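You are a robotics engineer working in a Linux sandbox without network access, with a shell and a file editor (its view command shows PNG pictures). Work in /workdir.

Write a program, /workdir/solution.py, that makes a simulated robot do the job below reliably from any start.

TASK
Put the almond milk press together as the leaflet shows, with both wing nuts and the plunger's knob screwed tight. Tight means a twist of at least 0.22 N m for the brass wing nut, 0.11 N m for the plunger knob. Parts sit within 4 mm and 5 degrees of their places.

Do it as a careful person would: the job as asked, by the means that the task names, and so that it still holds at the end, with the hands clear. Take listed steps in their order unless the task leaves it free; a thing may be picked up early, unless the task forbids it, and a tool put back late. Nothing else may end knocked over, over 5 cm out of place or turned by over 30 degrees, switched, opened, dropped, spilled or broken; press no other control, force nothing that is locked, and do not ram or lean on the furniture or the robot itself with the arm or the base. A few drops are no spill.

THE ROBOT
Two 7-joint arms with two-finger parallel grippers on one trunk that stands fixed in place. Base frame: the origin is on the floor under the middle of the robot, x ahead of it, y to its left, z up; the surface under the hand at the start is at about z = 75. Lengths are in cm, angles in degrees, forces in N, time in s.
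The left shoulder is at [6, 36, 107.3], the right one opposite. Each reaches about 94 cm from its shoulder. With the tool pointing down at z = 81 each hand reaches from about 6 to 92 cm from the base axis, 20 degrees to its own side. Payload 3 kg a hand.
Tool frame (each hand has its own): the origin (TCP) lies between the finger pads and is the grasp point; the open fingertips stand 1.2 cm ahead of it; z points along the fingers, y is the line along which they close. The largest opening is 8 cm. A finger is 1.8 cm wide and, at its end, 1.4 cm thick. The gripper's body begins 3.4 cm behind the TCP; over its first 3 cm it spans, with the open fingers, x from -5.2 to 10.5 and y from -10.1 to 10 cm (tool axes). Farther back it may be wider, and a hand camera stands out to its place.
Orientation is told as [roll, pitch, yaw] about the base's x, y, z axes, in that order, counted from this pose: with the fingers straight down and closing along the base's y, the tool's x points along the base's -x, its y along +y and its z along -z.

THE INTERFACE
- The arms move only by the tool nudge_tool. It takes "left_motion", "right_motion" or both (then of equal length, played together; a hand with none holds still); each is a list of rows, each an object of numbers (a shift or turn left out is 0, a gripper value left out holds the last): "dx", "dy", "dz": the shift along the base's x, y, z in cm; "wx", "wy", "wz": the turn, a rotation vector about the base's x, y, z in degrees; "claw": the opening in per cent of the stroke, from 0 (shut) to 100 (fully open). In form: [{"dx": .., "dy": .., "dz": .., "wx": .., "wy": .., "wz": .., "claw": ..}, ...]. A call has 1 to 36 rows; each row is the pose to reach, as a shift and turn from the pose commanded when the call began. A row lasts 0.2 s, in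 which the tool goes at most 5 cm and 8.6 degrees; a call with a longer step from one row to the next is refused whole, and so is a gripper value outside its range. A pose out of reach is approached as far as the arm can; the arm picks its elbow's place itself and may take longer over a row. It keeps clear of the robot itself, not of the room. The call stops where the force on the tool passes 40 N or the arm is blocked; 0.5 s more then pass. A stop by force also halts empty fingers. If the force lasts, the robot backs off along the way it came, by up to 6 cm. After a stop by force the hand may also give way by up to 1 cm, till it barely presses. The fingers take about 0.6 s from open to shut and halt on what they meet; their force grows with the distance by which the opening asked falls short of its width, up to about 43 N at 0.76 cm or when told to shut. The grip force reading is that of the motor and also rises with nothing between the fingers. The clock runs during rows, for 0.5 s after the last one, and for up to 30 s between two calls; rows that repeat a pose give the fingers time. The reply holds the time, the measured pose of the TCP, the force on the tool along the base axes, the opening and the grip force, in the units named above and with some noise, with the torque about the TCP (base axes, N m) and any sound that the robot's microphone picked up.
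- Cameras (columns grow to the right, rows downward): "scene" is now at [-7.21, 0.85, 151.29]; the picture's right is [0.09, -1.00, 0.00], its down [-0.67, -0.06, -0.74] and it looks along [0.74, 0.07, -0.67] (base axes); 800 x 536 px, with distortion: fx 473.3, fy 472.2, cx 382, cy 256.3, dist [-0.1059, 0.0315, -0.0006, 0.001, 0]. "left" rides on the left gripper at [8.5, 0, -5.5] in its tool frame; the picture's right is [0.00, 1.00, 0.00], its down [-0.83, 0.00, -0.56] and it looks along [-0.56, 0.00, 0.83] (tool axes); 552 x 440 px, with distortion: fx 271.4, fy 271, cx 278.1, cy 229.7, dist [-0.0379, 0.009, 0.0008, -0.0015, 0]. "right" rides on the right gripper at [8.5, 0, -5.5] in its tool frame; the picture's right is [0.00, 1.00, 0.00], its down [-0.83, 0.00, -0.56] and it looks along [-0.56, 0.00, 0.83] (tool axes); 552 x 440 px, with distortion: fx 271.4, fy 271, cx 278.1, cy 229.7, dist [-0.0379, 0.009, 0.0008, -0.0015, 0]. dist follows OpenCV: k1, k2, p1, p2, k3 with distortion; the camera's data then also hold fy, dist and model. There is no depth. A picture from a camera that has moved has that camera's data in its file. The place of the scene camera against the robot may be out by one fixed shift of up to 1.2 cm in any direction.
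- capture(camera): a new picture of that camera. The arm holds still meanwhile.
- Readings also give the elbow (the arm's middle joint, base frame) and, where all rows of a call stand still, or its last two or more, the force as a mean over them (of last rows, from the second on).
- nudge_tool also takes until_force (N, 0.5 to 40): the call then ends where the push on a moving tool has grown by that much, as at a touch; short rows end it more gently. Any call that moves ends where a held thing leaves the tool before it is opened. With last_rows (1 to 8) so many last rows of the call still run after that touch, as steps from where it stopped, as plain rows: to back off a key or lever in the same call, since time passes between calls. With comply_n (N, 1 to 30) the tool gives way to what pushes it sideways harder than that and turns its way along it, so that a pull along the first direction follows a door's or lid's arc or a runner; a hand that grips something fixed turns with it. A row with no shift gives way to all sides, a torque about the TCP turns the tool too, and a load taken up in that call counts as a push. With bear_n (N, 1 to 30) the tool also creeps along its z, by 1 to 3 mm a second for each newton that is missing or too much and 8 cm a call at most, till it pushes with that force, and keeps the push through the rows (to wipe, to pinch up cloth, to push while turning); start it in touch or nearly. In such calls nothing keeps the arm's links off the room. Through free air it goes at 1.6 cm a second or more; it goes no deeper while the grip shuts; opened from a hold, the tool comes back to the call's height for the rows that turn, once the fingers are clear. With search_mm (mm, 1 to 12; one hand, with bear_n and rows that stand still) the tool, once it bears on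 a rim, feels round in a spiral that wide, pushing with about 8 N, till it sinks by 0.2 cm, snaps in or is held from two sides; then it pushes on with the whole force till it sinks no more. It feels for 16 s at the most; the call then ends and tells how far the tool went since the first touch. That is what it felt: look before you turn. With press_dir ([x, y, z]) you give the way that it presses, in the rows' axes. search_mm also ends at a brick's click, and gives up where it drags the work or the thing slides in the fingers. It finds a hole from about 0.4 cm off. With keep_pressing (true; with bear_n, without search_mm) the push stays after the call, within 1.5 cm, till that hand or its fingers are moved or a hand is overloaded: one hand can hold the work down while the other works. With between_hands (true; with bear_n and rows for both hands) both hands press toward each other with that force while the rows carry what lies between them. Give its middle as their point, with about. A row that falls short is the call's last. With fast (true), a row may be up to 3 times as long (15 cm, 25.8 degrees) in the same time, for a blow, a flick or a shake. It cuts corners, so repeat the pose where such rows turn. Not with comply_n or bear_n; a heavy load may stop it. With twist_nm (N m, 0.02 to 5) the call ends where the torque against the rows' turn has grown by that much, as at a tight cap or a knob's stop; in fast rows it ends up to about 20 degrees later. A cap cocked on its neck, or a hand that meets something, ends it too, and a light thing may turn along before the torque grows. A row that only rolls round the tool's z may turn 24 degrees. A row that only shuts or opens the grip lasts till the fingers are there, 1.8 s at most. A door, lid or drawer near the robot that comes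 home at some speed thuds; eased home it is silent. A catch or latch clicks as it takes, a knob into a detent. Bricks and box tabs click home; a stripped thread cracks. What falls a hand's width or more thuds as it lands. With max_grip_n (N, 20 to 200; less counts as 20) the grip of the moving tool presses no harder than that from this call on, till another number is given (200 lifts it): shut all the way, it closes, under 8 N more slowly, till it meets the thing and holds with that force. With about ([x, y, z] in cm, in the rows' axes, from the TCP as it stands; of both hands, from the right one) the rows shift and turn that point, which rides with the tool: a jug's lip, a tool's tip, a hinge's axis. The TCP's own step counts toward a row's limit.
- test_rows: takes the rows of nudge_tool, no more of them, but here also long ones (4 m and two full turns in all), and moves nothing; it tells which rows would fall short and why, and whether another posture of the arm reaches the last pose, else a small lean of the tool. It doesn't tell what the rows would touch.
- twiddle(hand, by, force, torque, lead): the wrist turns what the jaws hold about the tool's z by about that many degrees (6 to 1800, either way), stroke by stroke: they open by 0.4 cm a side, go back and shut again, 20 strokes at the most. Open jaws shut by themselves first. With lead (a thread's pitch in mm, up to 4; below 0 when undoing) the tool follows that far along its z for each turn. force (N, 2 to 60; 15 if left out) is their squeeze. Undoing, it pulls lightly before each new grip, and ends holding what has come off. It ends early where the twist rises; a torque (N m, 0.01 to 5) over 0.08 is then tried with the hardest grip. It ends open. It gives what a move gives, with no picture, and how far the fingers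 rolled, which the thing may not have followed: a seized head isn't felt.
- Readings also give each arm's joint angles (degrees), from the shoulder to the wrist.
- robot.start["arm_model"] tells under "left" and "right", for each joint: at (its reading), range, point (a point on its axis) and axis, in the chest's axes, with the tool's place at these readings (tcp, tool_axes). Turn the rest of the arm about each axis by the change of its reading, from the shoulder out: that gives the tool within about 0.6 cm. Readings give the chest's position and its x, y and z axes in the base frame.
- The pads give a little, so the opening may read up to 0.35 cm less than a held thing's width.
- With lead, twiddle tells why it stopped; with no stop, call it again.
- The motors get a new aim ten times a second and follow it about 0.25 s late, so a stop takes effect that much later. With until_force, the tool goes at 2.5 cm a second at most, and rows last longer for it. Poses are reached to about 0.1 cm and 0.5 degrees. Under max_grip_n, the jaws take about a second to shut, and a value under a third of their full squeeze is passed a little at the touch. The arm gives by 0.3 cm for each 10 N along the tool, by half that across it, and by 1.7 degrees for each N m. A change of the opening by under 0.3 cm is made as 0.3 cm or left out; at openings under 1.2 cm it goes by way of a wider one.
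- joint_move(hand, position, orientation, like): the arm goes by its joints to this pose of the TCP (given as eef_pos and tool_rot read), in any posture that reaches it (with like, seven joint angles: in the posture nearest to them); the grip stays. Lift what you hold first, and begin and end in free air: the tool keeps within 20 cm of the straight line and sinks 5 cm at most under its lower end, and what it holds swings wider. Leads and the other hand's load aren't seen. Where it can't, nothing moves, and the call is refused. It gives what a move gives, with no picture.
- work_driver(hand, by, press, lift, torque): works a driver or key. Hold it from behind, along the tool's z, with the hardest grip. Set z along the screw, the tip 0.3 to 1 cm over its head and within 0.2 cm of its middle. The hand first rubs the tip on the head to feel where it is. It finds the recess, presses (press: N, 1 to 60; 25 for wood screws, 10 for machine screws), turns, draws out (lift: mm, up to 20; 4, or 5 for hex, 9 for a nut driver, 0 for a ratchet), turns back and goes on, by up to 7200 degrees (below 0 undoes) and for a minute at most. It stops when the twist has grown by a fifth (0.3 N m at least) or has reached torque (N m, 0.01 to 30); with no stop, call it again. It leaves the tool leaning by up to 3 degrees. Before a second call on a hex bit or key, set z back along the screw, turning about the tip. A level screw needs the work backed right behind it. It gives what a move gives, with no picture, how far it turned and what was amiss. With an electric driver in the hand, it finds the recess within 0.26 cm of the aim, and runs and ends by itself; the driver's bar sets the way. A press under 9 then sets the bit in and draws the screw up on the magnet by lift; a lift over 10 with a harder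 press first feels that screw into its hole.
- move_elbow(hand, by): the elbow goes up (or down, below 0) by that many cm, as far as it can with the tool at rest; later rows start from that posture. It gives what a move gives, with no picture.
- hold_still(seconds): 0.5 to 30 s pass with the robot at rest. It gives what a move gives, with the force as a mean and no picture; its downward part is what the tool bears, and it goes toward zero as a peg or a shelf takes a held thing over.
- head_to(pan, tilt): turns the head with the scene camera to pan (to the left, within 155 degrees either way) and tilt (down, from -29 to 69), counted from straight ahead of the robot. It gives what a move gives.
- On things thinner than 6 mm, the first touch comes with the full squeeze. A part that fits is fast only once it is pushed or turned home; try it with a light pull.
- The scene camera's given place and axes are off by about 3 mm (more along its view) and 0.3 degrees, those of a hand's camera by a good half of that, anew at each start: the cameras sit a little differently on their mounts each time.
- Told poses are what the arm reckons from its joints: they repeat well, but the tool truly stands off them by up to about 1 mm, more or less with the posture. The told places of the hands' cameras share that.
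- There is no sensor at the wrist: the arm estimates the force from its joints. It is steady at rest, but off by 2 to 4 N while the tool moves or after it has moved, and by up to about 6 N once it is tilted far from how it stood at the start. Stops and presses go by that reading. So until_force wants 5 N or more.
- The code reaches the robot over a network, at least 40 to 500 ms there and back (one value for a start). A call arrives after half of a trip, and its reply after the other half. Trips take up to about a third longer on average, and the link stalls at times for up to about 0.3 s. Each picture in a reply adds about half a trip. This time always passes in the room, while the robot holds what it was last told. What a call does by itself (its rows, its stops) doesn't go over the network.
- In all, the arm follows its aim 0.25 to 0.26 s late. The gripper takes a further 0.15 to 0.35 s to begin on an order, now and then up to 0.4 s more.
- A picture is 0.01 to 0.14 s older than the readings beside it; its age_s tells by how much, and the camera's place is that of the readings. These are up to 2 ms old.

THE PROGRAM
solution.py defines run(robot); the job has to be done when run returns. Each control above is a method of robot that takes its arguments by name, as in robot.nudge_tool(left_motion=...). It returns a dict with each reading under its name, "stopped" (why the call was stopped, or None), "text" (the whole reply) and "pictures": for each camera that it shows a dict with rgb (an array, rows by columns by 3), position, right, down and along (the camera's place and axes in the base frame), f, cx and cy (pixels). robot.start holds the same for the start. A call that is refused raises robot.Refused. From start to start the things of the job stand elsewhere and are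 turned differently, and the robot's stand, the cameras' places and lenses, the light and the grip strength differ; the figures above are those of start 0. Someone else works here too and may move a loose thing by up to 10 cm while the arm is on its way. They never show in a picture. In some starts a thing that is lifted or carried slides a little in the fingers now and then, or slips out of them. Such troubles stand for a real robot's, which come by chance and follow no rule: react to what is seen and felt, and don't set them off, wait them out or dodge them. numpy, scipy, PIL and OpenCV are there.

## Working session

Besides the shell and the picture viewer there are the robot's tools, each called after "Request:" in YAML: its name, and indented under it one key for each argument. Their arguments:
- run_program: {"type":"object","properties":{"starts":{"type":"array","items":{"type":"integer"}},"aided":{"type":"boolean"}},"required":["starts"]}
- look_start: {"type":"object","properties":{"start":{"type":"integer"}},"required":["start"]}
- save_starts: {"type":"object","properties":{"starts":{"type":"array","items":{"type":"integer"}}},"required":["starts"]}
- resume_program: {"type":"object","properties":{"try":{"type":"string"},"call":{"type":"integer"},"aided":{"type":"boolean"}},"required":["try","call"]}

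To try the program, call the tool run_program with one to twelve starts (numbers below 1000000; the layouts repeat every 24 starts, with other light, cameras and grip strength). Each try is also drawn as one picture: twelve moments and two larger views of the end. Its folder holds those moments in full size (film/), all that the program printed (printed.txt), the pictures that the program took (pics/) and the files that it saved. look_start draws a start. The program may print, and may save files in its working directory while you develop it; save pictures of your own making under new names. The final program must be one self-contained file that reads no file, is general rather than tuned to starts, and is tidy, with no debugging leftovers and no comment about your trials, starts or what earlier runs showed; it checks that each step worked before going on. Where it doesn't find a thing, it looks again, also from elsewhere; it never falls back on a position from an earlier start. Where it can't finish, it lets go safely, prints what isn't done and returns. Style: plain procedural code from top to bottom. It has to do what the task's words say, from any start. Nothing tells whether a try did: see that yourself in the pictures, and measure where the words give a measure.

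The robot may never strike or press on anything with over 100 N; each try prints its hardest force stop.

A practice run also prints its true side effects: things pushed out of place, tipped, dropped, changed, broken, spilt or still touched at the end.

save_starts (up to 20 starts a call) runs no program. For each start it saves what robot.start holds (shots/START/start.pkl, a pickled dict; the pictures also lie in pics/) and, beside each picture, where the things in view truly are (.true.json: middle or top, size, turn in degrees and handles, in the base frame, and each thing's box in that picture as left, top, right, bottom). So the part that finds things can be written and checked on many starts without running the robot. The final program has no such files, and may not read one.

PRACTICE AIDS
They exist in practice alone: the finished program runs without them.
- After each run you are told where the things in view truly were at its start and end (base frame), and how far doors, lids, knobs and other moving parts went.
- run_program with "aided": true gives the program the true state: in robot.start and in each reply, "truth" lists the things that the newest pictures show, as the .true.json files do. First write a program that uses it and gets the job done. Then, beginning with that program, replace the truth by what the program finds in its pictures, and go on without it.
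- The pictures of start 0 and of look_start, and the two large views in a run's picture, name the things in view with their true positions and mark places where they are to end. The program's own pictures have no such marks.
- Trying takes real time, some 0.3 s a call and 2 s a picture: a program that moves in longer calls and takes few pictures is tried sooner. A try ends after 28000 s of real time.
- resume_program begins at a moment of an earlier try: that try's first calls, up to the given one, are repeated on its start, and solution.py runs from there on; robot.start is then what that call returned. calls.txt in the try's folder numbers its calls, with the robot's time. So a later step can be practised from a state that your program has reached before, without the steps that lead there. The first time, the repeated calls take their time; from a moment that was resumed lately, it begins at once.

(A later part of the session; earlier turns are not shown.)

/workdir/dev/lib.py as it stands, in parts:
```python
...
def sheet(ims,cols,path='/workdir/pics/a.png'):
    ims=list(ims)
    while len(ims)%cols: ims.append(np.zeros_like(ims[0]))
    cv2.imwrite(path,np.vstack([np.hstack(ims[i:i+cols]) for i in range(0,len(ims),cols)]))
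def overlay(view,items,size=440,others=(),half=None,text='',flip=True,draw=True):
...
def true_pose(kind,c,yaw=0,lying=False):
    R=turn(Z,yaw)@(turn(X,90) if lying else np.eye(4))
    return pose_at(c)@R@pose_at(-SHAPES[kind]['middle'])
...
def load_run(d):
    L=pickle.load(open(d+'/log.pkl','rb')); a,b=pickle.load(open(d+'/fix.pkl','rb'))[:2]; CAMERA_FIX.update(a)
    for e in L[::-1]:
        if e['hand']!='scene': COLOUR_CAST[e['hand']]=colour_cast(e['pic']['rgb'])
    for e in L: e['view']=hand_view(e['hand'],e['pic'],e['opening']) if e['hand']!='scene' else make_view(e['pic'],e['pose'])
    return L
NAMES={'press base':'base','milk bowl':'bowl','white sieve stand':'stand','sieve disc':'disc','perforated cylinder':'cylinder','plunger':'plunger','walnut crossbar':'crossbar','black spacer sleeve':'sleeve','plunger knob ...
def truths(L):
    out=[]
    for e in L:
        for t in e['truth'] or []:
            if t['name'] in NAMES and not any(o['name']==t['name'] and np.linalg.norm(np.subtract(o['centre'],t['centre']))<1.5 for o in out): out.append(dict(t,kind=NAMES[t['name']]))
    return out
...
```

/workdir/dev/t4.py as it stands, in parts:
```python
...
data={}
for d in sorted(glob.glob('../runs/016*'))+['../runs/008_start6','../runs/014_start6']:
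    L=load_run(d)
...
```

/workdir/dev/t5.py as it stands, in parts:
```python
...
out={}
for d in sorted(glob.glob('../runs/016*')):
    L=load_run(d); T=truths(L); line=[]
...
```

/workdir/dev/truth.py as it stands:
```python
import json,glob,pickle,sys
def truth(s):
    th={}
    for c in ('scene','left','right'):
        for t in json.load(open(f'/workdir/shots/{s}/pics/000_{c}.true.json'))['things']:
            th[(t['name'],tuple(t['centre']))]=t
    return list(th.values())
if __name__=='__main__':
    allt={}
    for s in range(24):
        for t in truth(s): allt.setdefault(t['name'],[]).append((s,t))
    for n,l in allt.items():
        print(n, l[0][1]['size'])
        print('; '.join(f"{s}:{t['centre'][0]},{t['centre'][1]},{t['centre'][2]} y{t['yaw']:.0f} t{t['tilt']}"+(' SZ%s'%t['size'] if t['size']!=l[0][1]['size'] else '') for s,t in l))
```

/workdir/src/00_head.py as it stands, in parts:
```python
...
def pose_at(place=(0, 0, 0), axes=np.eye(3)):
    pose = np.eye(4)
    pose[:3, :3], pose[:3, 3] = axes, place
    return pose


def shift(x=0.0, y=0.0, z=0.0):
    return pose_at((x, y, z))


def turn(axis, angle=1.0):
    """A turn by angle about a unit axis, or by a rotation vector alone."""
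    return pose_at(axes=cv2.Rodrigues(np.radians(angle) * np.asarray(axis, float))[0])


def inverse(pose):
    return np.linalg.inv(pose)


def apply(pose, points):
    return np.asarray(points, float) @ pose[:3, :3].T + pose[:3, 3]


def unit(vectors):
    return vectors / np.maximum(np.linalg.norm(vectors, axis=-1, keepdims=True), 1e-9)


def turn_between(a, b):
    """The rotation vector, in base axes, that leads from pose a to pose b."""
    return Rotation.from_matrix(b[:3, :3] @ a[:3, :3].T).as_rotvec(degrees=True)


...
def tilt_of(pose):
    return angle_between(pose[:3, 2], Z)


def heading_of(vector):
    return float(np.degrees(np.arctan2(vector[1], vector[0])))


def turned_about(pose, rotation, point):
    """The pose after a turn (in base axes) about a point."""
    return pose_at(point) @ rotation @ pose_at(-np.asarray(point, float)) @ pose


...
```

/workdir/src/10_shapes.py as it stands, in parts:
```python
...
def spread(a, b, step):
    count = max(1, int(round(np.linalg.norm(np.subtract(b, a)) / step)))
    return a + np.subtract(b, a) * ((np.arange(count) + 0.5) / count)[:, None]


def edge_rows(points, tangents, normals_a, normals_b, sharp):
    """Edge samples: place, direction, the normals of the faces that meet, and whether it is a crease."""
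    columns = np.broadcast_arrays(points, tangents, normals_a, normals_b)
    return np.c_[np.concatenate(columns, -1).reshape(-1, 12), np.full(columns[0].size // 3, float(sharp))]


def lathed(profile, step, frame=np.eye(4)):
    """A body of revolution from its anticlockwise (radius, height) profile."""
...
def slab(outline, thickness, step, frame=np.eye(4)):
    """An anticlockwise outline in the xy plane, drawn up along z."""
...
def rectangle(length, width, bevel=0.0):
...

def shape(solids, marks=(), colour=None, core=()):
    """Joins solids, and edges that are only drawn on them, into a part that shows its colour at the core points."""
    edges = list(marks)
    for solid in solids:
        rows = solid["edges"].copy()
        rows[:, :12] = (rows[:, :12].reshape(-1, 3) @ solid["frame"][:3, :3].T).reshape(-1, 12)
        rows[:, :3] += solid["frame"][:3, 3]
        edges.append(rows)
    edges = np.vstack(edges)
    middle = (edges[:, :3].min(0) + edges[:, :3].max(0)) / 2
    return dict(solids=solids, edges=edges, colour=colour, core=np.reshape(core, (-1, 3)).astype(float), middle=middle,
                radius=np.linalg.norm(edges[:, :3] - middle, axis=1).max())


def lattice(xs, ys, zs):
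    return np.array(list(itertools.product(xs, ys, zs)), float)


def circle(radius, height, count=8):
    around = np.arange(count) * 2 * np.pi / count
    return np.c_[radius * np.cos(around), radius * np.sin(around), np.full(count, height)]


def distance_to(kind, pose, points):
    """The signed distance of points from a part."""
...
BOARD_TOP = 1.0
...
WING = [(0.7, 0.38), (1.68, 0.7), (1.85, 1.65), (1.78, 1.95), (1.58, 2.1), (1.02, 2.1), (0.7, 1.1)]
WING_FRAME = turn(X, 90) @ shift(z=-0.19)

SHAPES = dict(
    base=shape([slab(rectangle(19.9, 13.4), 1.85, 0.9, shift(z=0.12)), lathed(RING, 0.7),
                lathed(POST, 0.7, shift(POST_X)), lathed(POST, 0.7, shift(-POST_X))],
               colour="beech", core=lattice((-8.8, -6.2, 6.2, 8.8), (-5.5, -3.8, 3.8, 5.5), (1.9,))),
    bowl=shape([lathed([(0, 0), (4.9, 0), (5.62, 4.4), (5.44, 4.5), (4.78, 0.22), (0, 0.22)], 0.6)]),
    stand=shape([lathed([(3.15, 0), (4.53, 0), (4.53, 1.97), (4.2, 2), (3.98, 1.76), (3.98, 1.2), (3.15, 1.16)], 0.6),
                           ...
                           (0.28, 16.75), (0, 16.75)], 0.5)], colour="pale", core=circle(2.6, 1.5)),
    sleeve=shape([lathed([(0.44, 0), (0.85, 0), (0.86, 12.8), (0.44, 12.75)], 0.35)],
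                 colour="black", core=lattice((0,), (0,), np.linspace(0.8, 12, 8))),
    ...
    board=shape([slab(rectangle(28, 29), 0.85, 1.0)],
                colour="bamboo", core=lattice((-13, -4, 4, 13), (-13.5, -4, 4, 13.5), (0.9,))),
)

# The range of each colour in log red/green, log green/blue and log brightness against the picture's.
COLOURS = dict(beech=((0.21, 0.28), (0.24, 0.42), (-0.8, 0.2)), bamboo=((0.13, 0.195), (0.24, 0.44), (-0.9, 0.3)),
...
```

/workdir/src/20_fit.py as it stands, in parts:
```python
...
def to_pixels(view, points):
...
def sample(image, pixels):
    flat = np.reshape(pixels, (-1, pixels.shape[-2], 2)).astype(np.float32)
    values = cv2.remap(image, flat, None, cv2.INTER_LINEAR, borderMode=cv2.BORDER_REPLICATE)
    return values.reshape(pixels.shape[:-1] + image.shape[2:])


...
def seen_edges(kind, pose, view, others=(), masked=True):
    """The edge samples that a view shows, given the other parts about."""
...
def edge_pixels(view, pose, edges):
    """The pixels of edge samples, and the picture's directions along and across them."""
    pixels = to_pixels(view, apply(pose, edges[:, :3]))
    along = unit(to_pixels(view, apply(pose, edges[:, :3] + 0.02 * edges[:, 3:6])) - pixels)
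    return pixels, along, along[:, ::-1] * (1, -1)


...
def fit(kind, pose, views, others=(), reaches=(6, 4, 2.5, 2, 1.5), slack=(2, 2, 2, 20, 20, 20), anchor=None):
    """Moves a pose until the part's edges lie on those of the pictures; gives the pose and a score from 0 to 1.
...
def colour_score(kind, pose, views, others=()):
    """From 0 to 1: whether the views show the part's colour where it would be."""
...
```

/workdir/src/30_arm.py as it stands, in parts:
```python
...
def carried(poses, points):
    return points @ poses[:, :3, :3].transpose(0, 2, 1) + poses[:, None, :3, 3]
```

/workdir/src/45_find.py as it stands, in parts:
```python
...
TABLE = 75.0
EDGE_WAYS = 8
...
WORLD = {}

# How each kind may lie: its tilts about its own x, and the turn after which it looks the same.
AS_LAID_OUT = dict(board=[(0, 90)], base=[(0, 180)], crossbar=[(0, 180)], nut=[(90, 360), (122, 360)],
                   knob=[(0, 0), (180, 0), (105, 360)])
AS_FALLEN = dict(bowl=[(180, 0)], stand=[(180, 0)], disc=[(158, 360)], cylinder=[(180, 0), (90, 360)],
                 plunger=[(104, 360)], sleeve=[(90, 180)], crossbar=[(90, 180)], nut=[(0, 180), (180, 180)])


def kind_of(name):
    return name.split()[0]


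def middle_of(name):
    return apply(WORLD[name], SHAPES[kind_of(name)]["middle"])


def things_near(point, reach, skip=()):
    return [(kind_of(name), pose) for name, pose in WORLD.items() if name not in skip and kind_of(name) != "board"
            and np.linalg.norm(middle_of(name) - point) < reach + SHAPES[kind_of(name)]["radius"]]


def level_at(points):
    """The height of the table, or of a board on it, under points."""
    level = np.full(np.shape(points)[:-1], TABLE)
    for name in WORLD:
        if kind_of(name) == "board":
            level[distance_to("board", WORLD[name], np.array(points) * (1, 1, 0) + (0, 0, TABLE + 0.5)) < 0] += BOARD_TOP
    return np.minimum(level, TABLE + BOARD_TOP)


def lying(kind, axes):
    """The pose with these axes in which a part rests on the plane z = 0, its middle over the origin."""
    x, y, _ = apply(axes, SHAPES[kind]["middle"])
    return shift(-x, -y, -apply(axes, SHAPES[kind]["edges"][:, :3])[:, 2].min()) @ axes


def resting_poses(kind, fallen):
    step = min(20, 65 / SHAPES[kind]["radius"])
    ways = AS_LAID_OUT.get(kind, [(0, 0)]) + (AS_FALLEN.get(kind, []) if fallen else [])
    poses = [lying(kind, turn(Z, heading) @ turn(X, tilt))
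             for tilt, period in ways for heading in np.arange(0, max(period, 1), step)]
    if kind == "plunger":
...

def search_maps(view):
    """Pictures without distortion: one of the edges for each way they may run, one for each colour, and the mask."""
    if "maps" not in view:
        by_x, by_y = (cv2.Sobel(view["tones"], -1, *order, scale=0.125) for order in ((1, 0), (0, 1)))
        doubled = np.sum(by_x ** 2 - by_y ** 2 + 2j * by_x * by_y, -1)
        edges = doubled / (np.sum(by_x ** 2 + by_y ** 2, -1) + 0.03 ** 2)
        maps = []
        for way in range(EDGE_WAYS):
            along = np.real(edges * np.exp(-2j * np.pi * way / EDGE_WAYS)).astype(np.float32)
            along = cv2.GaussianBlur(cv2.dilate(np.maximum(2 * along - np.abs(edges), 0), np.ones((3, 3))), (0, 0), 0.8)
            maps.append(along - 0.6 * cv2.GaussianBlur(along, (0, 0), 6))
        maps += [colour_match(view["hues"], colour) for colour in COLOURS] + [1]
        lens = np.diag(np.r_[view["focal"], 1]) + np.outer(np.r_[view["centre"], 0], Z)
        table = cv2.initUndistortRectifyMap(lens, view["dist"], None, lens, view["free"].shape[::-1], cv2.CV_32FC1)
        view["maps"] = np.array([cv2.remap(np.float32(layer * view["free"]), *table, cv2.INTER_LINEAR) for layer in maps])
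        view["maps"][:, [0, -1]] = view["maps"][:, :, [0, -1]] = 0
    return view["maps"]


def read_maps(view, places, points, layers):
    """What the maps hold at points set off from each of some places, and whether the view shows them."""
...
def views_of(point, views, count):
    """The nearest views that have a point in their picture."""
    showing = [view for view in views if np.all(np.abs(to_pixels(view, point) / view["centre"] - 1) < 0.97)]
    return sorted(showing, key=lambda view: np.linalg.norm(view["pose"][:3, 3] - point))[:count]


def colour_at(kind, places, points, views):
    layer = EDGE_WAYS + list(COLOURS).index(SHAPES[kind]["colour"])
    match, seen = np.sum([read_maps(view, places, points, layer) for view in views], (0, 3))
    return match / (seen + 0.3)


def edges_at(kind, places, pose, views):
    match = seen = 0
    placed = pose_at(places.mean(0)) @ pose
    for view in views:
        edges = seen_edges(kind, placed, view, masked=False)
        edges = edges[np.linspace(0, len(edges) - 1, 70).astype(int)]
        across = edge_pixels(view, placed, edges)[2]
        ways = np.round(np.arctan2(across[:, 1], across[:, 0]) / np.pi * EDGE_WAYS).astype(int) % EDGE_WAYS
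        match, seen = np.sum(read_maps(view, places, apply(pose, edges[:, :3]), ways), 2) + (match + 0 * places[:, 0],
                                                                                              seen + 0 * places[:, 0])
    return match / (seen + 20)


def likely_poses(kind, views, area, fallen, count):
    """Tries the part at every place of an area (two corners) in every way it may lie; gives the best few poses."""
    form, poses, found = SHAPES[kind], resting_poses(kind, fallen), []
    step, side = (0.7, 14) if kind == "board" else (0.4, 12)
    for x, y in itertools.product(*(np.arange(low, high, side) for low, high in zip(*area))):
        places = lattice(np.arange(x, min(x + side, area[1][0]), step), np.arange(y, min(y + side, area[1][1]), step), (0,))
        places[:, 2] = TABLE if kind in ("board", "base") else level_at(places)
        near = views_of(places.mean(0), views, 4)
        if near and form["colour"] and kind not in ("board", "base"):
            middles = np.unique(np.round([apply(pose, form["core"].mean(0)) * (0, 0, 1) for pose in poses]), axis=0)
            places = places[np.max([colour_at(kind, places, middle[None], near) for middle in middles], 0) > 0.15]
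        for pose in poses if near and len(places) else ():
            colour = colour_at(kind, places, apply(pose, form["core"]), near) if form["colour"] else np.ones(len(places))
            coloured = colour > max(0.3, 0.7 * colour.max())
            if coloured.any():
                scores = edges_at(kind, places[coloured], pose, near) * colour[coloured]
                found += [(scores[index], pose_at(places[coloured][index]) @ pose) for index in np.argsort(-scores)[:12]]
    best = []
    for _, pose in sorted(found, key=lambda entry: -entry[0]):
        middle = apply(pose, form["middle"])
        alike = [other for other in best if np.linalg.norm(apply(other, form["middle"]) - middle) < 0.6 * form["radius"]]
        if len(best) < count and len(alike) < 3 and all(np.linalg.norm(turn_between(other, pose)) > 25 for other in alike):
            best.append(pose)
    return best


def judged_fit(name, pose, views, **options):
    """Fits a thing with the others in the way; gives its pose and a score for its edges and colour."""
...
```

View /workdir/pics/a.png

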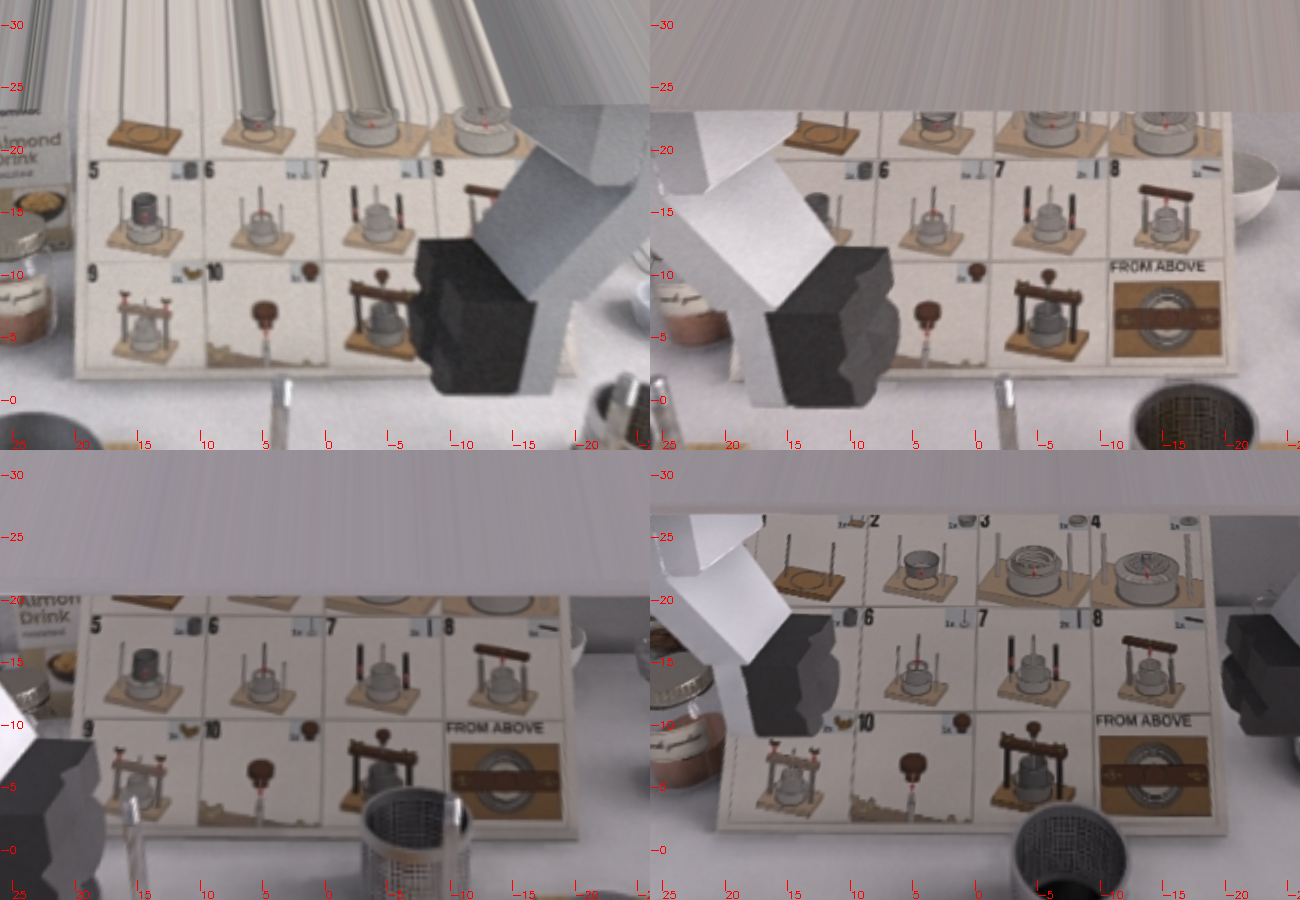

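```bash
cd /workdir/dev && cat > t7.py <<'E'
from lib import *
import truth as TR
print([t for t in TR.truth(6) if 'leaflet' in t['name']])
from scipy.optimize import minimize
ims=[]
for s,(bx,by) in ((2,(69.2,0.7)),(21,(75,-10))):
    L=load_run('../runs/016_start%d'%s); V=[e['view'] for e in L]
    v=sorted(V,key=lambda v:abs(v['pose'][1,3]-by)+v['pose'][0,3]*.2)[:4]
    u,w=np.meshgrid(np.arange(19,-19,-.15),np.arange(22,2,-.15))
    def cost(q):
        P=shift(bx+q[0],by,75)@turn(Z,q[2])@turn(Y,q[1]); pts=apply(P,np.stack([0*u,u,w],-1)); A=[]
        for x in v:
            px=to_pixels(x,pts); g=sample(x['tones'][...,0].copy(),px); g=cv2.GaussianBlur(g,(0,0),1.5)-cv2.GaussianBlur(g,(0,0),8); A.append(g*sample(x['free'],px))
        return -sum((a*b).sum() for a,b in itertools.combinations(A,2))
    q=min(([a,b,0] for a in np.arange(18,24,.5) for b in range(15,45,3)),key=cost); q=minimize(cost,q,method='Nelder-Mead',options=dict(initial_simplex=np.array(q)+np.r_[np.zeros((1,3)),np.diag([.4,2,1])])).x; print(q)
    P=shift(bx+q[0],by,75)@turn(Z,q[2])@turn(Y,q[1])
    U,W=np.meshgrid(np.arange(26,-26,-.08),np.arange(36,-4,-.08)); pts=apply(P,np.stack([0*U,U,W],-1))
    im=np.uint8(sum(sample(np.float32(x['rgb'][...,::-1]),to_pixels(x,pts))*sample(x['free'],to_pixels(x,pts))[...,None] for x in v)/(1e-3+sum(sample(x['free'],to_pixels(x,pts))[...,None] for x in v)))
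    for k in range(-25,26,5): cv2.putText(im,str(k),(int((26-k)/.08),498),0,.35,(0,0,255)); cv2.line(im,(int((26-k)/.08),480),(int((26-k)/.08),490),(0,0,255))
    for k in range(0,36,5): cv2.putText(im,'-'+str(k),(0,int((36-k)/.08)+3),0,.35,(0,0,255))
    ims.append(im)
sheet(ims,2)
E
python3 t7.py
```

```text
[{'name': 'press leaflet', 'centre': [99.1, -0.5, 88.3], 'size': [42.0, 19.3, 26.5], 'yaw': -89.0, 'tilt': 0, 'foot_top_z': [75.0, 101.5], 'box': [298, 333, 540, 447]}]
[20.612 31.177  0.946]
[19.286 33.976 -0.665]
```

View /workdir/pics/a.png

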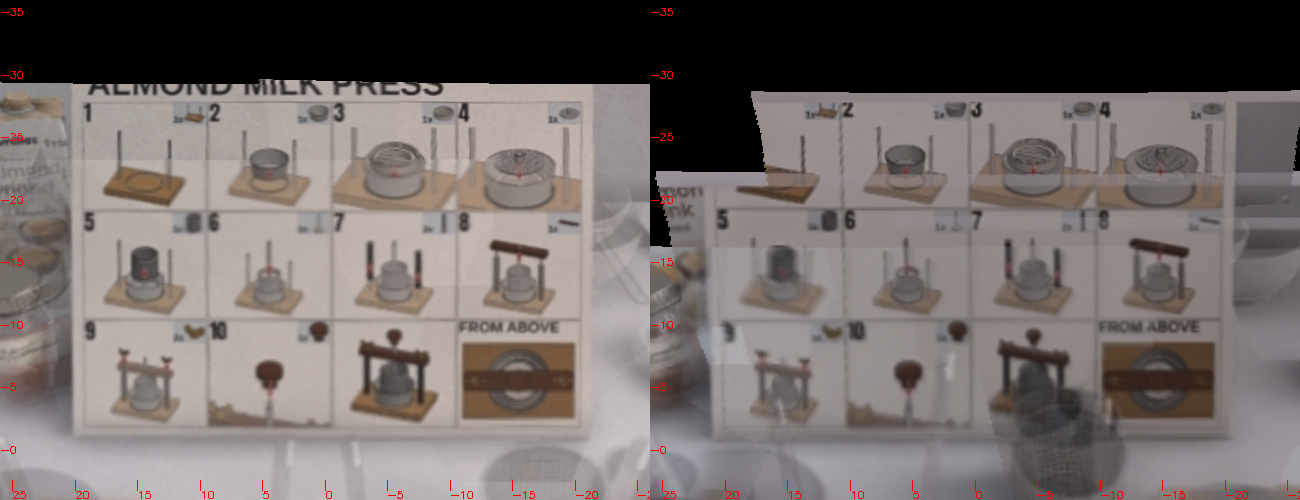

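```bash
cd /workdir/dev && cat > t7.py <<'E'
from lib import *
L=load_run('../runs/008_start6')
B=shift(70,0,75)@turn(Z,-90); built=[('base',B)]; H=dict(bowl=2.2,stand=2.6,disc=3.8,cylinder=4,plunger=4)
ims=[]
for e in L:
    if e['hand']=='scene' or e['tag']=='all': continue
    *n,ph=e['tag'].split(); k=n[0]; v=e['view']
    c=[t for t in e['truth'] if NAMES.get(t['name'])==k]
    if not c: print(e['tag'],'no truth'); continue
    t=min(c,key=lambda t:np.linalg.norm(np.subtract(t['centre'],v['tool'][:3,3])))
    P=true_pose(k,t['centre'],t['yaw'])
    if ph in('held','hover'):
        p,s=fit(k,P,[v],built,reaches=(4,2.5,2,1.5),slack=(.5,.5,.5,5,5,5)); p2,s2=fit(k,P,[v],built,reaches=(4,2.5,2,1.5),slack=(.5,.5,.01,.2,.2,5))
        loc=lambda d: d@v['tool'][:3,:3]
        out='%-16s free %s tilt %s s %.2f | fixed %s s %.2f | truth tilt %s'%(e['tag'],loc(p[:3,3]-P[:3,3]).round(2),loc(turn_between(P,p)).round(1)[:2],s,loc(p2[:3,3]-P[:3,3]).round(2)[:2],s2,t['tilt'])
        if ph=='hover':
            b,sb=fit('base',B,[v],built[1:]+[(k,p)],reaches=(4,2.5,2,1.5),slack=(.5,.5,.01,.05,.05,2)); out+=' | base %s %.1f s %.2f'%(loc(b[:3,3]-B[:3,3]).round(2)[:2],turn_between(B,b)[2],sb)
            ims.append(overlay(v,[('base',b),(k,p)],370,built[1:]+[(k,p)],half=220,text=e['tag']))
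        print(out)
    if ph=='placed': built.append((k,P))
sheet(ims,4)
E
python3 t7.py
```

```text
bowl held        free [ 0.02 -0.08  0.02] tilt [0.7 0.5] s 0.47 | fixed [-0.   -0.04] s 0.27 | truth tilt 1
bowl hover       free [ 0.13 -0.11 -0.02] tilt [0.3 0.2] s 0.68 | fixed [ 0.11 -0.09] s 0.68 | truth tilt 0 | base [ 0.05 -0.13] -0.1 s 0.76
stand held       free [-0.03  0.04 -0.01] tilt [-0.   0.1] s 0.55 | fixed [-0.04  0.03] s 0.55 | truth tilt 0
stand hover      free [ 0.04  0.07 -0.04] tilt [ 0.  -0.4] s 0.63 | fixed [0.04 0.06] s 0.53 | truth tilt 0 | base [0.05 0.09] -0.2 s 0.69
disc held        free [ 0.08 -0.05 -0.06] tilt [0.2 0.4] s 0.73 | fixed [ 0.04 -0.04] s 0.59 | truth tilt 0
disc hover       free [ 0.01  0.04 -0.09] tilt [ 0.2 -0.3] s 0.78 | fixed [-0.03  0.05] s 0.61 | truth tilt 0 | base [-0.02  0.06] -0.4 s 0.71
cylinder held    free [0.11 0.1  0.02] tilt [-0.   0.5] s 0.67 | fixed [0.03 0.02] s 0.32 | truth tilt 0
cylinder hover   free [0.11 0.03 0.01] tilt [0.3 0.5] s 0.69 | fixed [0.05 0.07] s 0.61 | truth tilt 0 | base [0.05 0.1 ] -0.2 s 0.72
plunger held     free [ 0.12 -0.03 -0.01] tilt [ 0.3 -0.1] s 0.65 | fixed [0.12 0.  ] s 0.62 | truth tilt 0
plunger hover    free [ 0.18 -0.1  -0.05] tilt [0.2 0. ] s 0.65 | fixed [ 0.09 -0.08] s 0.62 | truth tilt 0 | base [ 0.2  -0.05] -0.2 s 0.64
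sleeve 2 held    free [ 0.21 -0.05 -0.27] tilt [ 0.4 -1. ] s 0.77 | fixed [ 0.21 -0.02] s 0.78 | truth tilt 1
sleeve 2 hover   free [ 0.18 -0.12 -0.23] tilt [ 0.2 -1. ] s 0.71 | fixed [ 0.15 -0.11] s 0.69 | truth tilt 1 | base [ 0.2  -0.04] -0.5 s 0.62
sleeve 1 held    free [ 0.37  0.08 -0.36] tilt [-0.5 -0.6] s 0.78 | fixed [0.26 0.05] s 0.73 | truth tilt 0
sleeve 1 hover   free [ 0.12 -0.06  0.15] tilt [-0.2  1.4] s 0.53 | fixed [ 0.09 -0.09] s 0.50 | truth tilt 0 | base [ 0.02 -0.12] -0.1 s 0.73
crossbar held    free [ 0.1   0.02 -0.03] tilt [-0.2  0.8] s 0.55 | fixed [0.08 0.03] s 0.29 | truth tilt 0
crossbar hover   free [ 0.1  -0.02 -0.  ] tilt [0.  0.7] s 0.61 | fixed [ 0.11 -0.03] s 0.35 | truth tilt 0 | base [0. 0.] 0.0 s 0.00
```

View /workdir/pics/a.png

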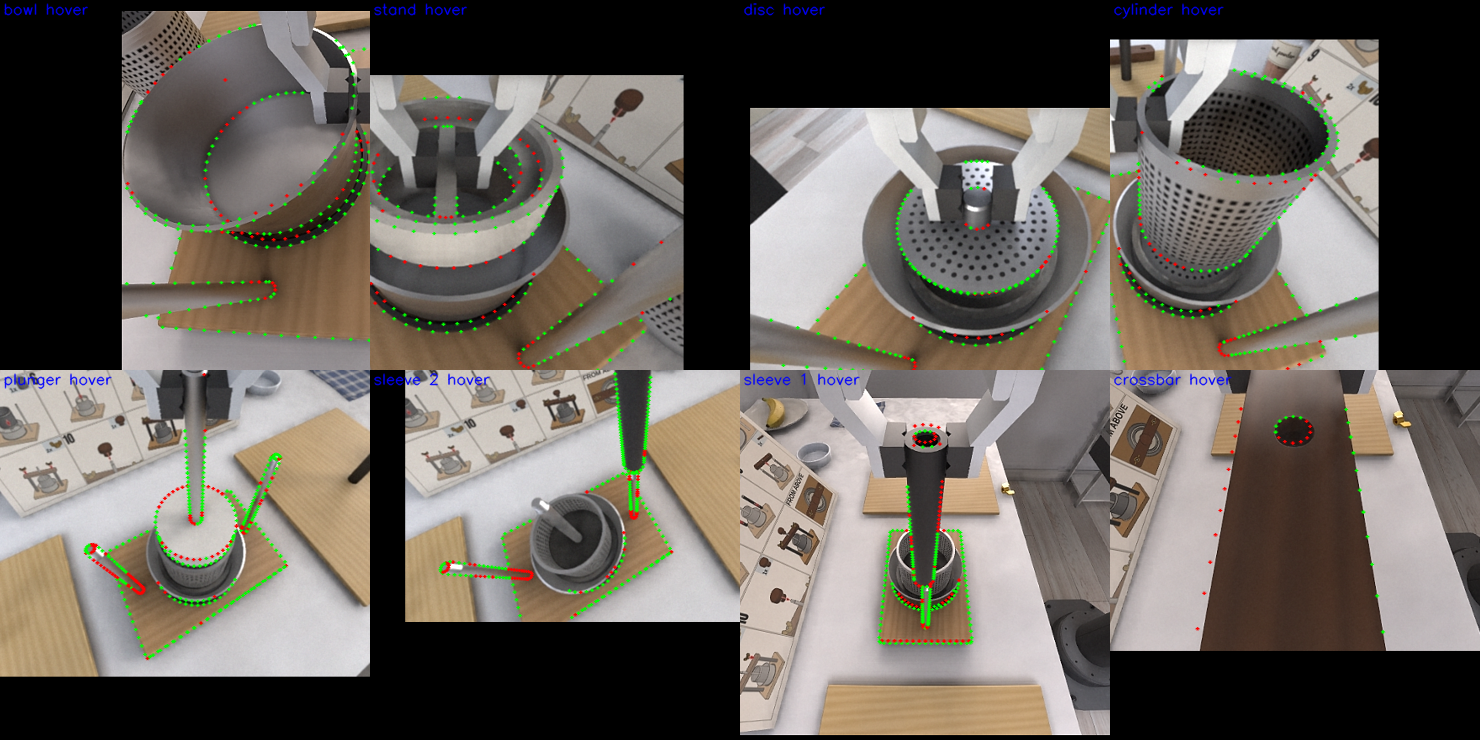

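```bash
cd /workdir && python3 - <<'E'
import re
p='src/10_shapes.py'; s=open(p).read()
s=s.replace('''def shape(solids, marks=(), colour=None, core=()):
    """Joins solids, and edges that are only drawn on them, into a part that shows its colour at the core points."""
    edges = list(marks)
    for solid in solids:
        rows = solid["edges"].copy()
        rows[:, :12] = (rows[:, :12].reshape(-1, 3) @ solid["frame"][:3, :3].T).reshape(-1, 12)
        rows[:, :3] += solid["frame"][:3, 3]
        edges.append(rows)
    edges = np.vstack(edges)
    middle = (edges[:, :3].min(0) + edges[:, :3].max(0)) / 2
    return dict(solids=solids, edges=edges, colour=colour, core=np.reshape(core, (-1, 3)).astype(float), middle=middle,
                radius=np.linalg.norm(edges[:, :3] - middle, axis=1).max())
''','''def drawn_line(a, b, frame):
    return moved_edges(frame, edge_rows(spread(a, b, 1.5), unit(np.subtract(b, a)), Z, Z, True))


def moved_edges(pose, edges):
    turned = (edges[:, 3:12].reshape(-1, 3) @ pose[:3, :3].T).reshape(-1, 9)
    return np.c_[apply(pose, edges[:, :3]), turned, edges[:, 12]]


def shape(solids, marks=(), colour=None, core=()):
    """Joins solids, and edges that are only drawn on them, into a part that shows its colour at the core points."""
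    edges = np.vstack([*marks, *(moved_edges(solid["frame"], solid["edges"]) for solid in solids)])
    middle = (edges[:, :3].min(0) + edges[:, :3].max(0)) / 2
    return dict(solids=solids, marks=list(marks), edges=edges, colour=colour, core=np.reshape(core, (-1, 3)),
                middle=middle, radius=np.linalg.norm(edges[:, :3] - middle, axis=1).max())


def joined(form, part, pose):
    """A shape with a part added at a pose in its frame."""
    return shape(form["solids"] + [dict(solid, frame=pose @ solid["frame"]) for solid in part["solids"]],
                 form["marks"] + [moved_edges(pose, mark) for mark in part["marks"]], form["colour"], form["core"])
''')
s=s.replace('''WING_FRAME = turn(X, 90) @ shift(z=-0.19)
''','''WING_FRAME = turn(X, 90) @ shift(z=-0.19)
PAGE_FRAME = turn(Y, -57) @ shift(16.4, 0, -0.3)
PANEL_LINES = ([((-14.4, y, 0.3), (11.5, y, 0.3)) for y in range(-20, 21, 10)]
               + [((x, -20, 0.3), (x, 20, 0.3)) for x in np.linspace(-14.4, 11.5, 4)])
''')
s=s.replace('''(-13.5, -4, 4, 13.5), (0.9,))),
''','''(-13.5, -4, 4, 13.5), (0.9,))),
    peg=shape([lathed([(0, 0), (0.4, 0), (0.4, 2), (0, 2)], 0.5)]),
    leaflet=shape([slab(rectangle(30.4, 41.4), 0.3, 1.5, PAGE_FRAME)], [drawn_line(a, b, PAGE_FRAME) for a, b in PANEL_LINES]),
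''')
s=s.replace("(0.85, 0), (0.86, 12.8)","(0.87, 0), (0.875, 12.8)")
open(p,'w').write(s)

p='src/45_find.py'; s=open(p).read()
a=s.index('# How each kind may lie'); b=s.index('def search_maps')
s=s[:a]+'''# How each kind may lie: its tilts about its own x, and the turn after which it looks the same.
AS_LAID_OUT = dict(board=[(0, 180)], press=[(0, 180)], crossbar=[(0, 180)], nut=[(90, 360), (122, 360)],
                   knob=[(0, 0), (180, 0), (105, 360)])
AS_FALLEN = dict(bowl=[(180, 0)], stand=[(180, 0)], disc=[(158, 360)], cylinder=[(180, 0), (90, 360)],
                 plunger=[(102, 360)], sleeve=[(90, 180)], crossbar=[(90, 180)],
                 nut=[(0, 180), (65, 360), (140, 360), (180, 180)])
ON_THE_TABLE = ("press", "board", "leaflet")
TIPS = np.array([np.eye(4)] + [turn(axis, angle) for angle in range(2, 17, 2) for axis in circle(1, 0, 16)])


def kind_of(name):
    return name.split()[0]


def middle_of(name, pose=None):
    return apply(WORLD[name] if pose is None else pose, SHAPES[kind_of(name)]["middle"])


def things_near(point, reach, skip=()):
    return [(kind_of(name), pose) for name, pose in WORLD.items() if name not in skip and kind_of(name) != "board"
            and np.linalg.norm(middle_of(name) - point) < reach + SHAPES[kind_of(name)]["radius"]]


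def level_at(points):
    """The height of the table, or of a board on it, under points."""
    on_board = np.zeros(np.shape(points)[:-1], bool)
    for name in WORLD:
        if kind_of(name) == "board":
            on_board |= np.all(np.abs(apply(inverse(WORLD[name]), points)[..., :2]) < (14, 14.5), -1)
    return TABLE + BOARD_TOP * on_board


def lying(kind, axes):
    """The pose with these axes in which a part rests on the plane z = 0, its middle over the origin."""
    x, y, _ = apply(axes, SHAPES[kind]["middle"])
    return shift(-x, -y, -apply(axes, SHAPES[kind]["edges"][:, :3])[:, 2].min()) @ axes


def settled(kind, pose):
    """The pose at rest nearest to a pose: level, or tipped over a board's edge."""
    points, middle = apply(pose, SHAPES[kind]["edges"][:, :3]), middle_of(kind, pose)
    tipped = carried(TIPS, points[points[:, 2] < points[:, 2].min() + 2.2] - middle) + middle
    lifts = (level_at(tipped) - tipped[..., 2]).max(1)
    return shift(z=lifts.min()) @ turned_about(pose, TIPS[lifts.argmin()], middle)


def resting_poses(kind, fallen):
    step = min(20, 65 / SHAPES[kind]["radius"])
    if kind == "leaflet":
        return [turn(Z, heading) for heading in np.arange(-15, 15, step)]
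    ways = AS_LAID_OUT.get(kind, [(0, 0)]) + (AS_FALLEN.get(kind, []) if fallen else [])
    poses = [lying(kind, turn(Z, heading) @ turn(X, tilt))
             for tilt, period in ways for heading in np.arange(0, max(period, 1), step)]
    if kind in ("plunger", "cylinder"):
        poses += [lying(kind, turn(Z, heading) @ turn(X, 9)) for heading in range(0, 360, 45)]
    return poses


'''+s[b:]
a=s.index('def edges_at'); 
s=s[:a]+'''def edges_at(kind, places, pose, views):
    totals = np.zeros((2, len(places)))
    placed = pose_at(places.mean(0)) @ pose
    for view in views:
        edges = seen_edges(kind, placed, view, masked=False)
        if len(edges):
            edges = edges[np.linspace(0, len(edges) - 1, 70).astype(int)]
            across = edge_pixels(view, placed, edges)[2]
            ways = np.round(np.arctan2(across[:, 1], across[:, 0]) / np.pi * EDGE_WAYS).astype(int) % EDGE_WAYS
            totals += np.sum(read_maps(view, places, apply(pose, edges[:, :3]), ways), 2)
    return totals[0] / (totals[1] + 20)


def likely_poses(kind, views, area, fallen, count):
    """Tries the part at every place of an area (two corners) in every way it may lie; gives the best few poses."""
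    form, poses, found = SHAPES[kind], resting_poses(kind, fallen), []
    step, side = (0.6, 18) if kind in ON_THE_TABLE else (0.4, 12)
    for x, y in itertools.product(*(np.arange(low, high - step, side) for low, high in zip(*area))):
        places = lattice(np.arange(x, min(x + side, area[1][0]), step), np.arange(y, min(y + side, area[1][1]), step), (0,))
        places[:, 2] = TABLE if kind in ON_THE_TABLE else level_at(places)
        near = views_of(places.mean(0), views, 4) or views[-1:]
        if form["colour"] and kind not in ON_THE_TABLE:
            middles = np.unique(np.round([apply(pose, form["core"].mean(0)) * Z for pose in poses]), axis=0)
            places = places[np.max([colour_at(kind, places, middle[None], near) for middle in middles], 0) > 0.15]
        for pose in poses if len(places) else ():
            colour = colour_at(kind, places, apply(pose, form["core"]), near) if form["colour"] else np.ones(len(places))
            coloured = colour > max(0.3, 0.7 * colour.max())
            if coloured.any():
                scores = edges_at(kind, places[coloured], pose, near) * colour[coloured]
                found += [(scores[index], pose_at(places[coloured][index]) @ pose) for index in np.argsort(-scores)[:12]]
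    best = []
    for _, pose in sorted(found, key=lambda entry: -entry[0]):
        alike = [other for other in best
                 if np.linalg.norm(middle_of(kind, other) - middle_of(kind, pose)) < min(0.6 * form["radius"], 3)]
        if len(alike) < (6 if kind == "nut" else 3) and all(np.linalg.norm(turn_between(other, pose)) > 25 for other in alike):
            best.append(pose)
        if len(best) == count:
            break
    return best


def judged_fit(name, pose, views, slack, reaches=(4, 2.5, 1.5)):
    """Fits a thing with the others in the way; gives its pose and a score for its edges and colour."""
    kind = kind_of(name)
    others = things_near(middle_of(name, pose), 15, [name])
    pose, score = fit(kind, pose, views, others, reaches, slack)
    return pose, score * min(1.0, 0.2 + colour_score(kind, pose, views, others))


def best_of(results):
    return max(results, key=lambda result: result[1])


def fit_at_rest(name, pose, views):
    """Fits a thing that lies on the table or a board, or on the edge of one."""
    kind = kind_of(name)
    if kind in ON_THE_TABLE:
        return judged_fit(name, pose, views, (2, 2, 0.003, 0.02, 0.02, 10), (6, 4, 2.5, 1.5))
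    if kind == "nut":
        return judged_fit(name, pose, views, (1, 1, 0.08, 10, 10, 20), (4, 2.5, 2, 1.5))
    results = [judged_fit(name, pose, views, (1, 1, 0.05, 2, 2, 20))]
    rest = settled(kind, results[0][0])
    if np.linalg.norm(turn_between(rest, results[0][0])) > 2.5 or abs(rest[2, 3] - results[0][0][2, 3]) > 0.3:
        results.append(judged_fit(name, rest, views, (1, 1, 0.05, 2, 2, 20)))
    return best_of(results)


def stands_free(name, pose):
    """Whether a thing at this pose would be clear of all others."""
    points = apply(pose, SHAPES[kind_of(name)]["edges"][::5, :3])
    return all(np.mean(distance_to(kind_of(other), WORLD[other], points) < 0.2) < 0.12 for other in WORLD
               if other != name and (kind_of(other) == "board") == (kind_of(name) == "board"))


def around(point, reach):
    return np.subtract(point[:2], reach), np.add(point[:2], reach)


def find(name, views, area, fallen=False):
    """The best pose for a thing in an area, and its score."""
    kind, results = kind_of(name), [(None, 0.0)]
    for pose in likely_poses(kind, views, area, fallen, 12 if kind == "nut" else 9):
        near = views_of(middle_of(kind, pose) * (1, 1, 0) + TABLE * Z, views, 4) or views[-1:]
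        for heading in range(0, 180, 20) if kind == "stand" and stands_free(name, pose) else (0,):
            result = fit_at_rest(name, pose @ turn(Z, heading), near)
            if stands_free(name, result[0]):
                results.append(result)
    return best_of(results)
'''
open(p,'w').write(s)
E
cat > dev/t6.py <<'E'
from lib import *
SHAPES['press']=SHAPES['base']; res={}
for d in sorted(glob.glob('../runs/016*'))[int(sys.argv[1]):int(sys.argv[2])]:
    L=load_run(d); T=truths(L); V=[e['view'] for e in L]; WORLD.clear(); out=[]; t0=time.time()
    for name in ('press','leaflet','board 1','board 2','sleeve 1','sleeve 2','crossbar','bowl','cylinder','plunger','stand','disc','knob','nut 1','nut 2'):
        k=kind_of(name)
        if k=='press': area=((50,-30),(90,25))
        else:
            c=WORLD['press'][:3,3]
            area=around(c+(20,0,0),8.5) if k=='leaflet' else around(c+(0,30 if name[-1]=='1' else -30,0),8.5) if k=='board' else around(c-(2,0,0),(23,66))
        p,sc=find(name,V,area)
        if p is None: out.append(name+' NONE'); continue
        WORLD[name]=p; c=middle_of(name)
        if k=='leaflet': out.append('leaflet %.2f %s %.0f'%(sc,(p[:2,3]-WORLD['press'][:2,3]).round(1),heading_of(p[:3,0]))); continue
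        t=min((t for t in T if t['kind']==k.replace('press','base')),key=lambda t:np.linalg.norm(c[:2]-t['centre'][:2]))
        e=np.linalg.norm((c-t['centre'])[:2 if k=='board' else 3]); per={'press':180,'board':90,'stand':180,'crossbar':180,'nut':180}.get(k)
        dy=(heading_of(p[:3,0])-t['yaw']+per/2)%per-per/2 if per else 0; dt=tilt_of(p)-t['tilt']
        out.append('%s %.2f%s'%(name[:3]+name[-1]*name[-1].isdigit(),sc,' !!e%.1f y%.0f t%.0f/%d'%(e,dy,dt,t['tilt']) if e>.4 or abs(dy)>4 or abs(dt)>4 else ''))
    print(d[-8:],'%.0fs'%(time.time()-t0),'; '.join(out),flush=True); pickle.dump(dict(WORLD),open('/tmp/world_%s.pkl'%d.split('start')[1],'wb'))
E
cd dev; export OMP_NUM_THREADS=1; (python3 t6.py 0 6 > /tmp/a.txt 2>&1 & python3 t6.py 6 12 > /tmp/b.txt 2>&1; wait); cat /tmp/a.txt /tmp/b.txt
```

```text
6_start0 42s pre 0.73; leaflet 0.47 [19.7 -1.3] -2; boa1 0.68; boa2 0.70; sle1 0.87; sle2 0.87; cro 0.85; bow 0.59; cyl 0.52; plu 0.43 !!e0.6 y0 t-2/12; sta 0.74; dis 0.71; kno 0.77; nut1 0.41; nut2 0.31 !!e0.1 y4 t-6/88
_start11 39s pre 0.63; leaflet 0.39 [18.8 -0.6] -2; boa1 0.68; boa2 0.69; sle1 0.89; sle2 0.76; cro 0.84; bow 0.61; cyl 0.69; plu 0.53; sta 0.75; dis 0.72; kno 0.87; nut1 0.60; nut2 0.44 !!e0.1 y-1 t8/90
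_start14 40s pre 0.75; leaflet 0.44 [17.6 -0.7] 0; boa1 0.63; boa2 0.65; sle1 0.85; sle2 0.76; cro 0.48 !!e0.5 y1 t-4/6; bow 0.57; cyl 0.78; plu 0.54; sta 0.77; dis 0.77; kno 0.88; nut1 0.59; nut2 0.52
_start16 39s pre 0.70; leaflet 0.54 [17.9 -0.7] -0; boa1 0.61; boa2 0.68; sle1 0.90; sle2 0.83; cro 0.74; bow 0.61; cyl 0.64; plu 0.77; sta 0.73; dis 0.83; kno 0.83; nut1 0.54; nut2 0.40 !!e0.4 y7 t4/90
_start17 41s pre 0.70; leaflet 0.42 [20.  -1.3] 0; boa1 0.60; boa2 0.68; sle1 0.82; sle2 0.80; cro 0.59; bow 0.54; cyl 0.45; plu 0.67; sta 0.70; dis 0.86; kno 0.88; nut1 0.45; nut2 0.43
_start18 45s pre 0.72; leaflet 0.55 [19.2 -2.6] 1; boa1 0.62; boa2 0.62; sle1 0.86; sle2 0.85; cro 0.78; bow 0.67; cyl 0.62; plu 0.66; sta 0.79; dis 0.74; kno 0.44 !!e0.2 y0 t-10/98; nut1 0.56; nut2 0.52
6_start2 42s pre 0.65; leaflet 0.56 [20.6 -0.2] 0; boa1 0.68; boa2 0.64; sle1 0.87; sle2 0.80; cro 0.73; bow 0.62; cyl 0.66; plu 0.65; sta 0.77; dis 0.72; kno 0.86; nut1 0.53; nut2 0.48 !!e0.2 y2 t8/90
_start21 40s pre 0.45; leaflet 0.46 [19.9  0.5] -2; boa1 0.47; boa2 0.67; sle1 0.88; sle2 0.83; cro 0.67; bow 0.58; cyl 0.54; plu 0.75; sta 0.63; dis 0.82; kno 0.82; nut1 0.52; nut2 0.51 !!e0.1 y1 t7/90
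6_start3 38s pre 0.71; leaflet 0.55 [19.2 -2. ] 3; boa1 0.70; boa2 0.69; sle1 0.88; sle2 0.86; cro 0.84; bow 0.62; cyl 0.64; plu 0.78; sta 0.74; dis 0.85; kno 0.80; nut1 0.51; nut2 0.37 !!e0.3 y1 t-16/137
6_start4 40s pre 0.68; leaflet 0.54 [18.5 -0.7] 3; boa1 0.69; boa2 0.72; sle1 0.92; sle2 0.88; cro 0.82; bow 0.71; cyl 0.68; plu 0.73; sta 0.82; dis 0.74; kno 0.93; nut1 0.56; nut2 0.48
6_start7 44s pre 0.55; leaflet 0.40 [19.3 -1.2] 2; boa1 0.53; boa2 0.59; sle1 0.82; sle2 0.80; cro 0.81; bow 0.52; cyl 0.55; plu 0.65; sta 0.75; dis 0.62; kno 0.64; nut1 0.47; nut2 0.44
6_start8 42s pre 0.69; leaflet 0.50 [20.2 -1.8] -0; boa1 0.64; boa2 0.61; sle1 0.90; sle2 0.86; cro 0.82; bow 0.65; cyl 0.54; plu 0.68; sta 0.82; dis 0.65; kno 0.57; nut1 0.44; nut2 0.40
```

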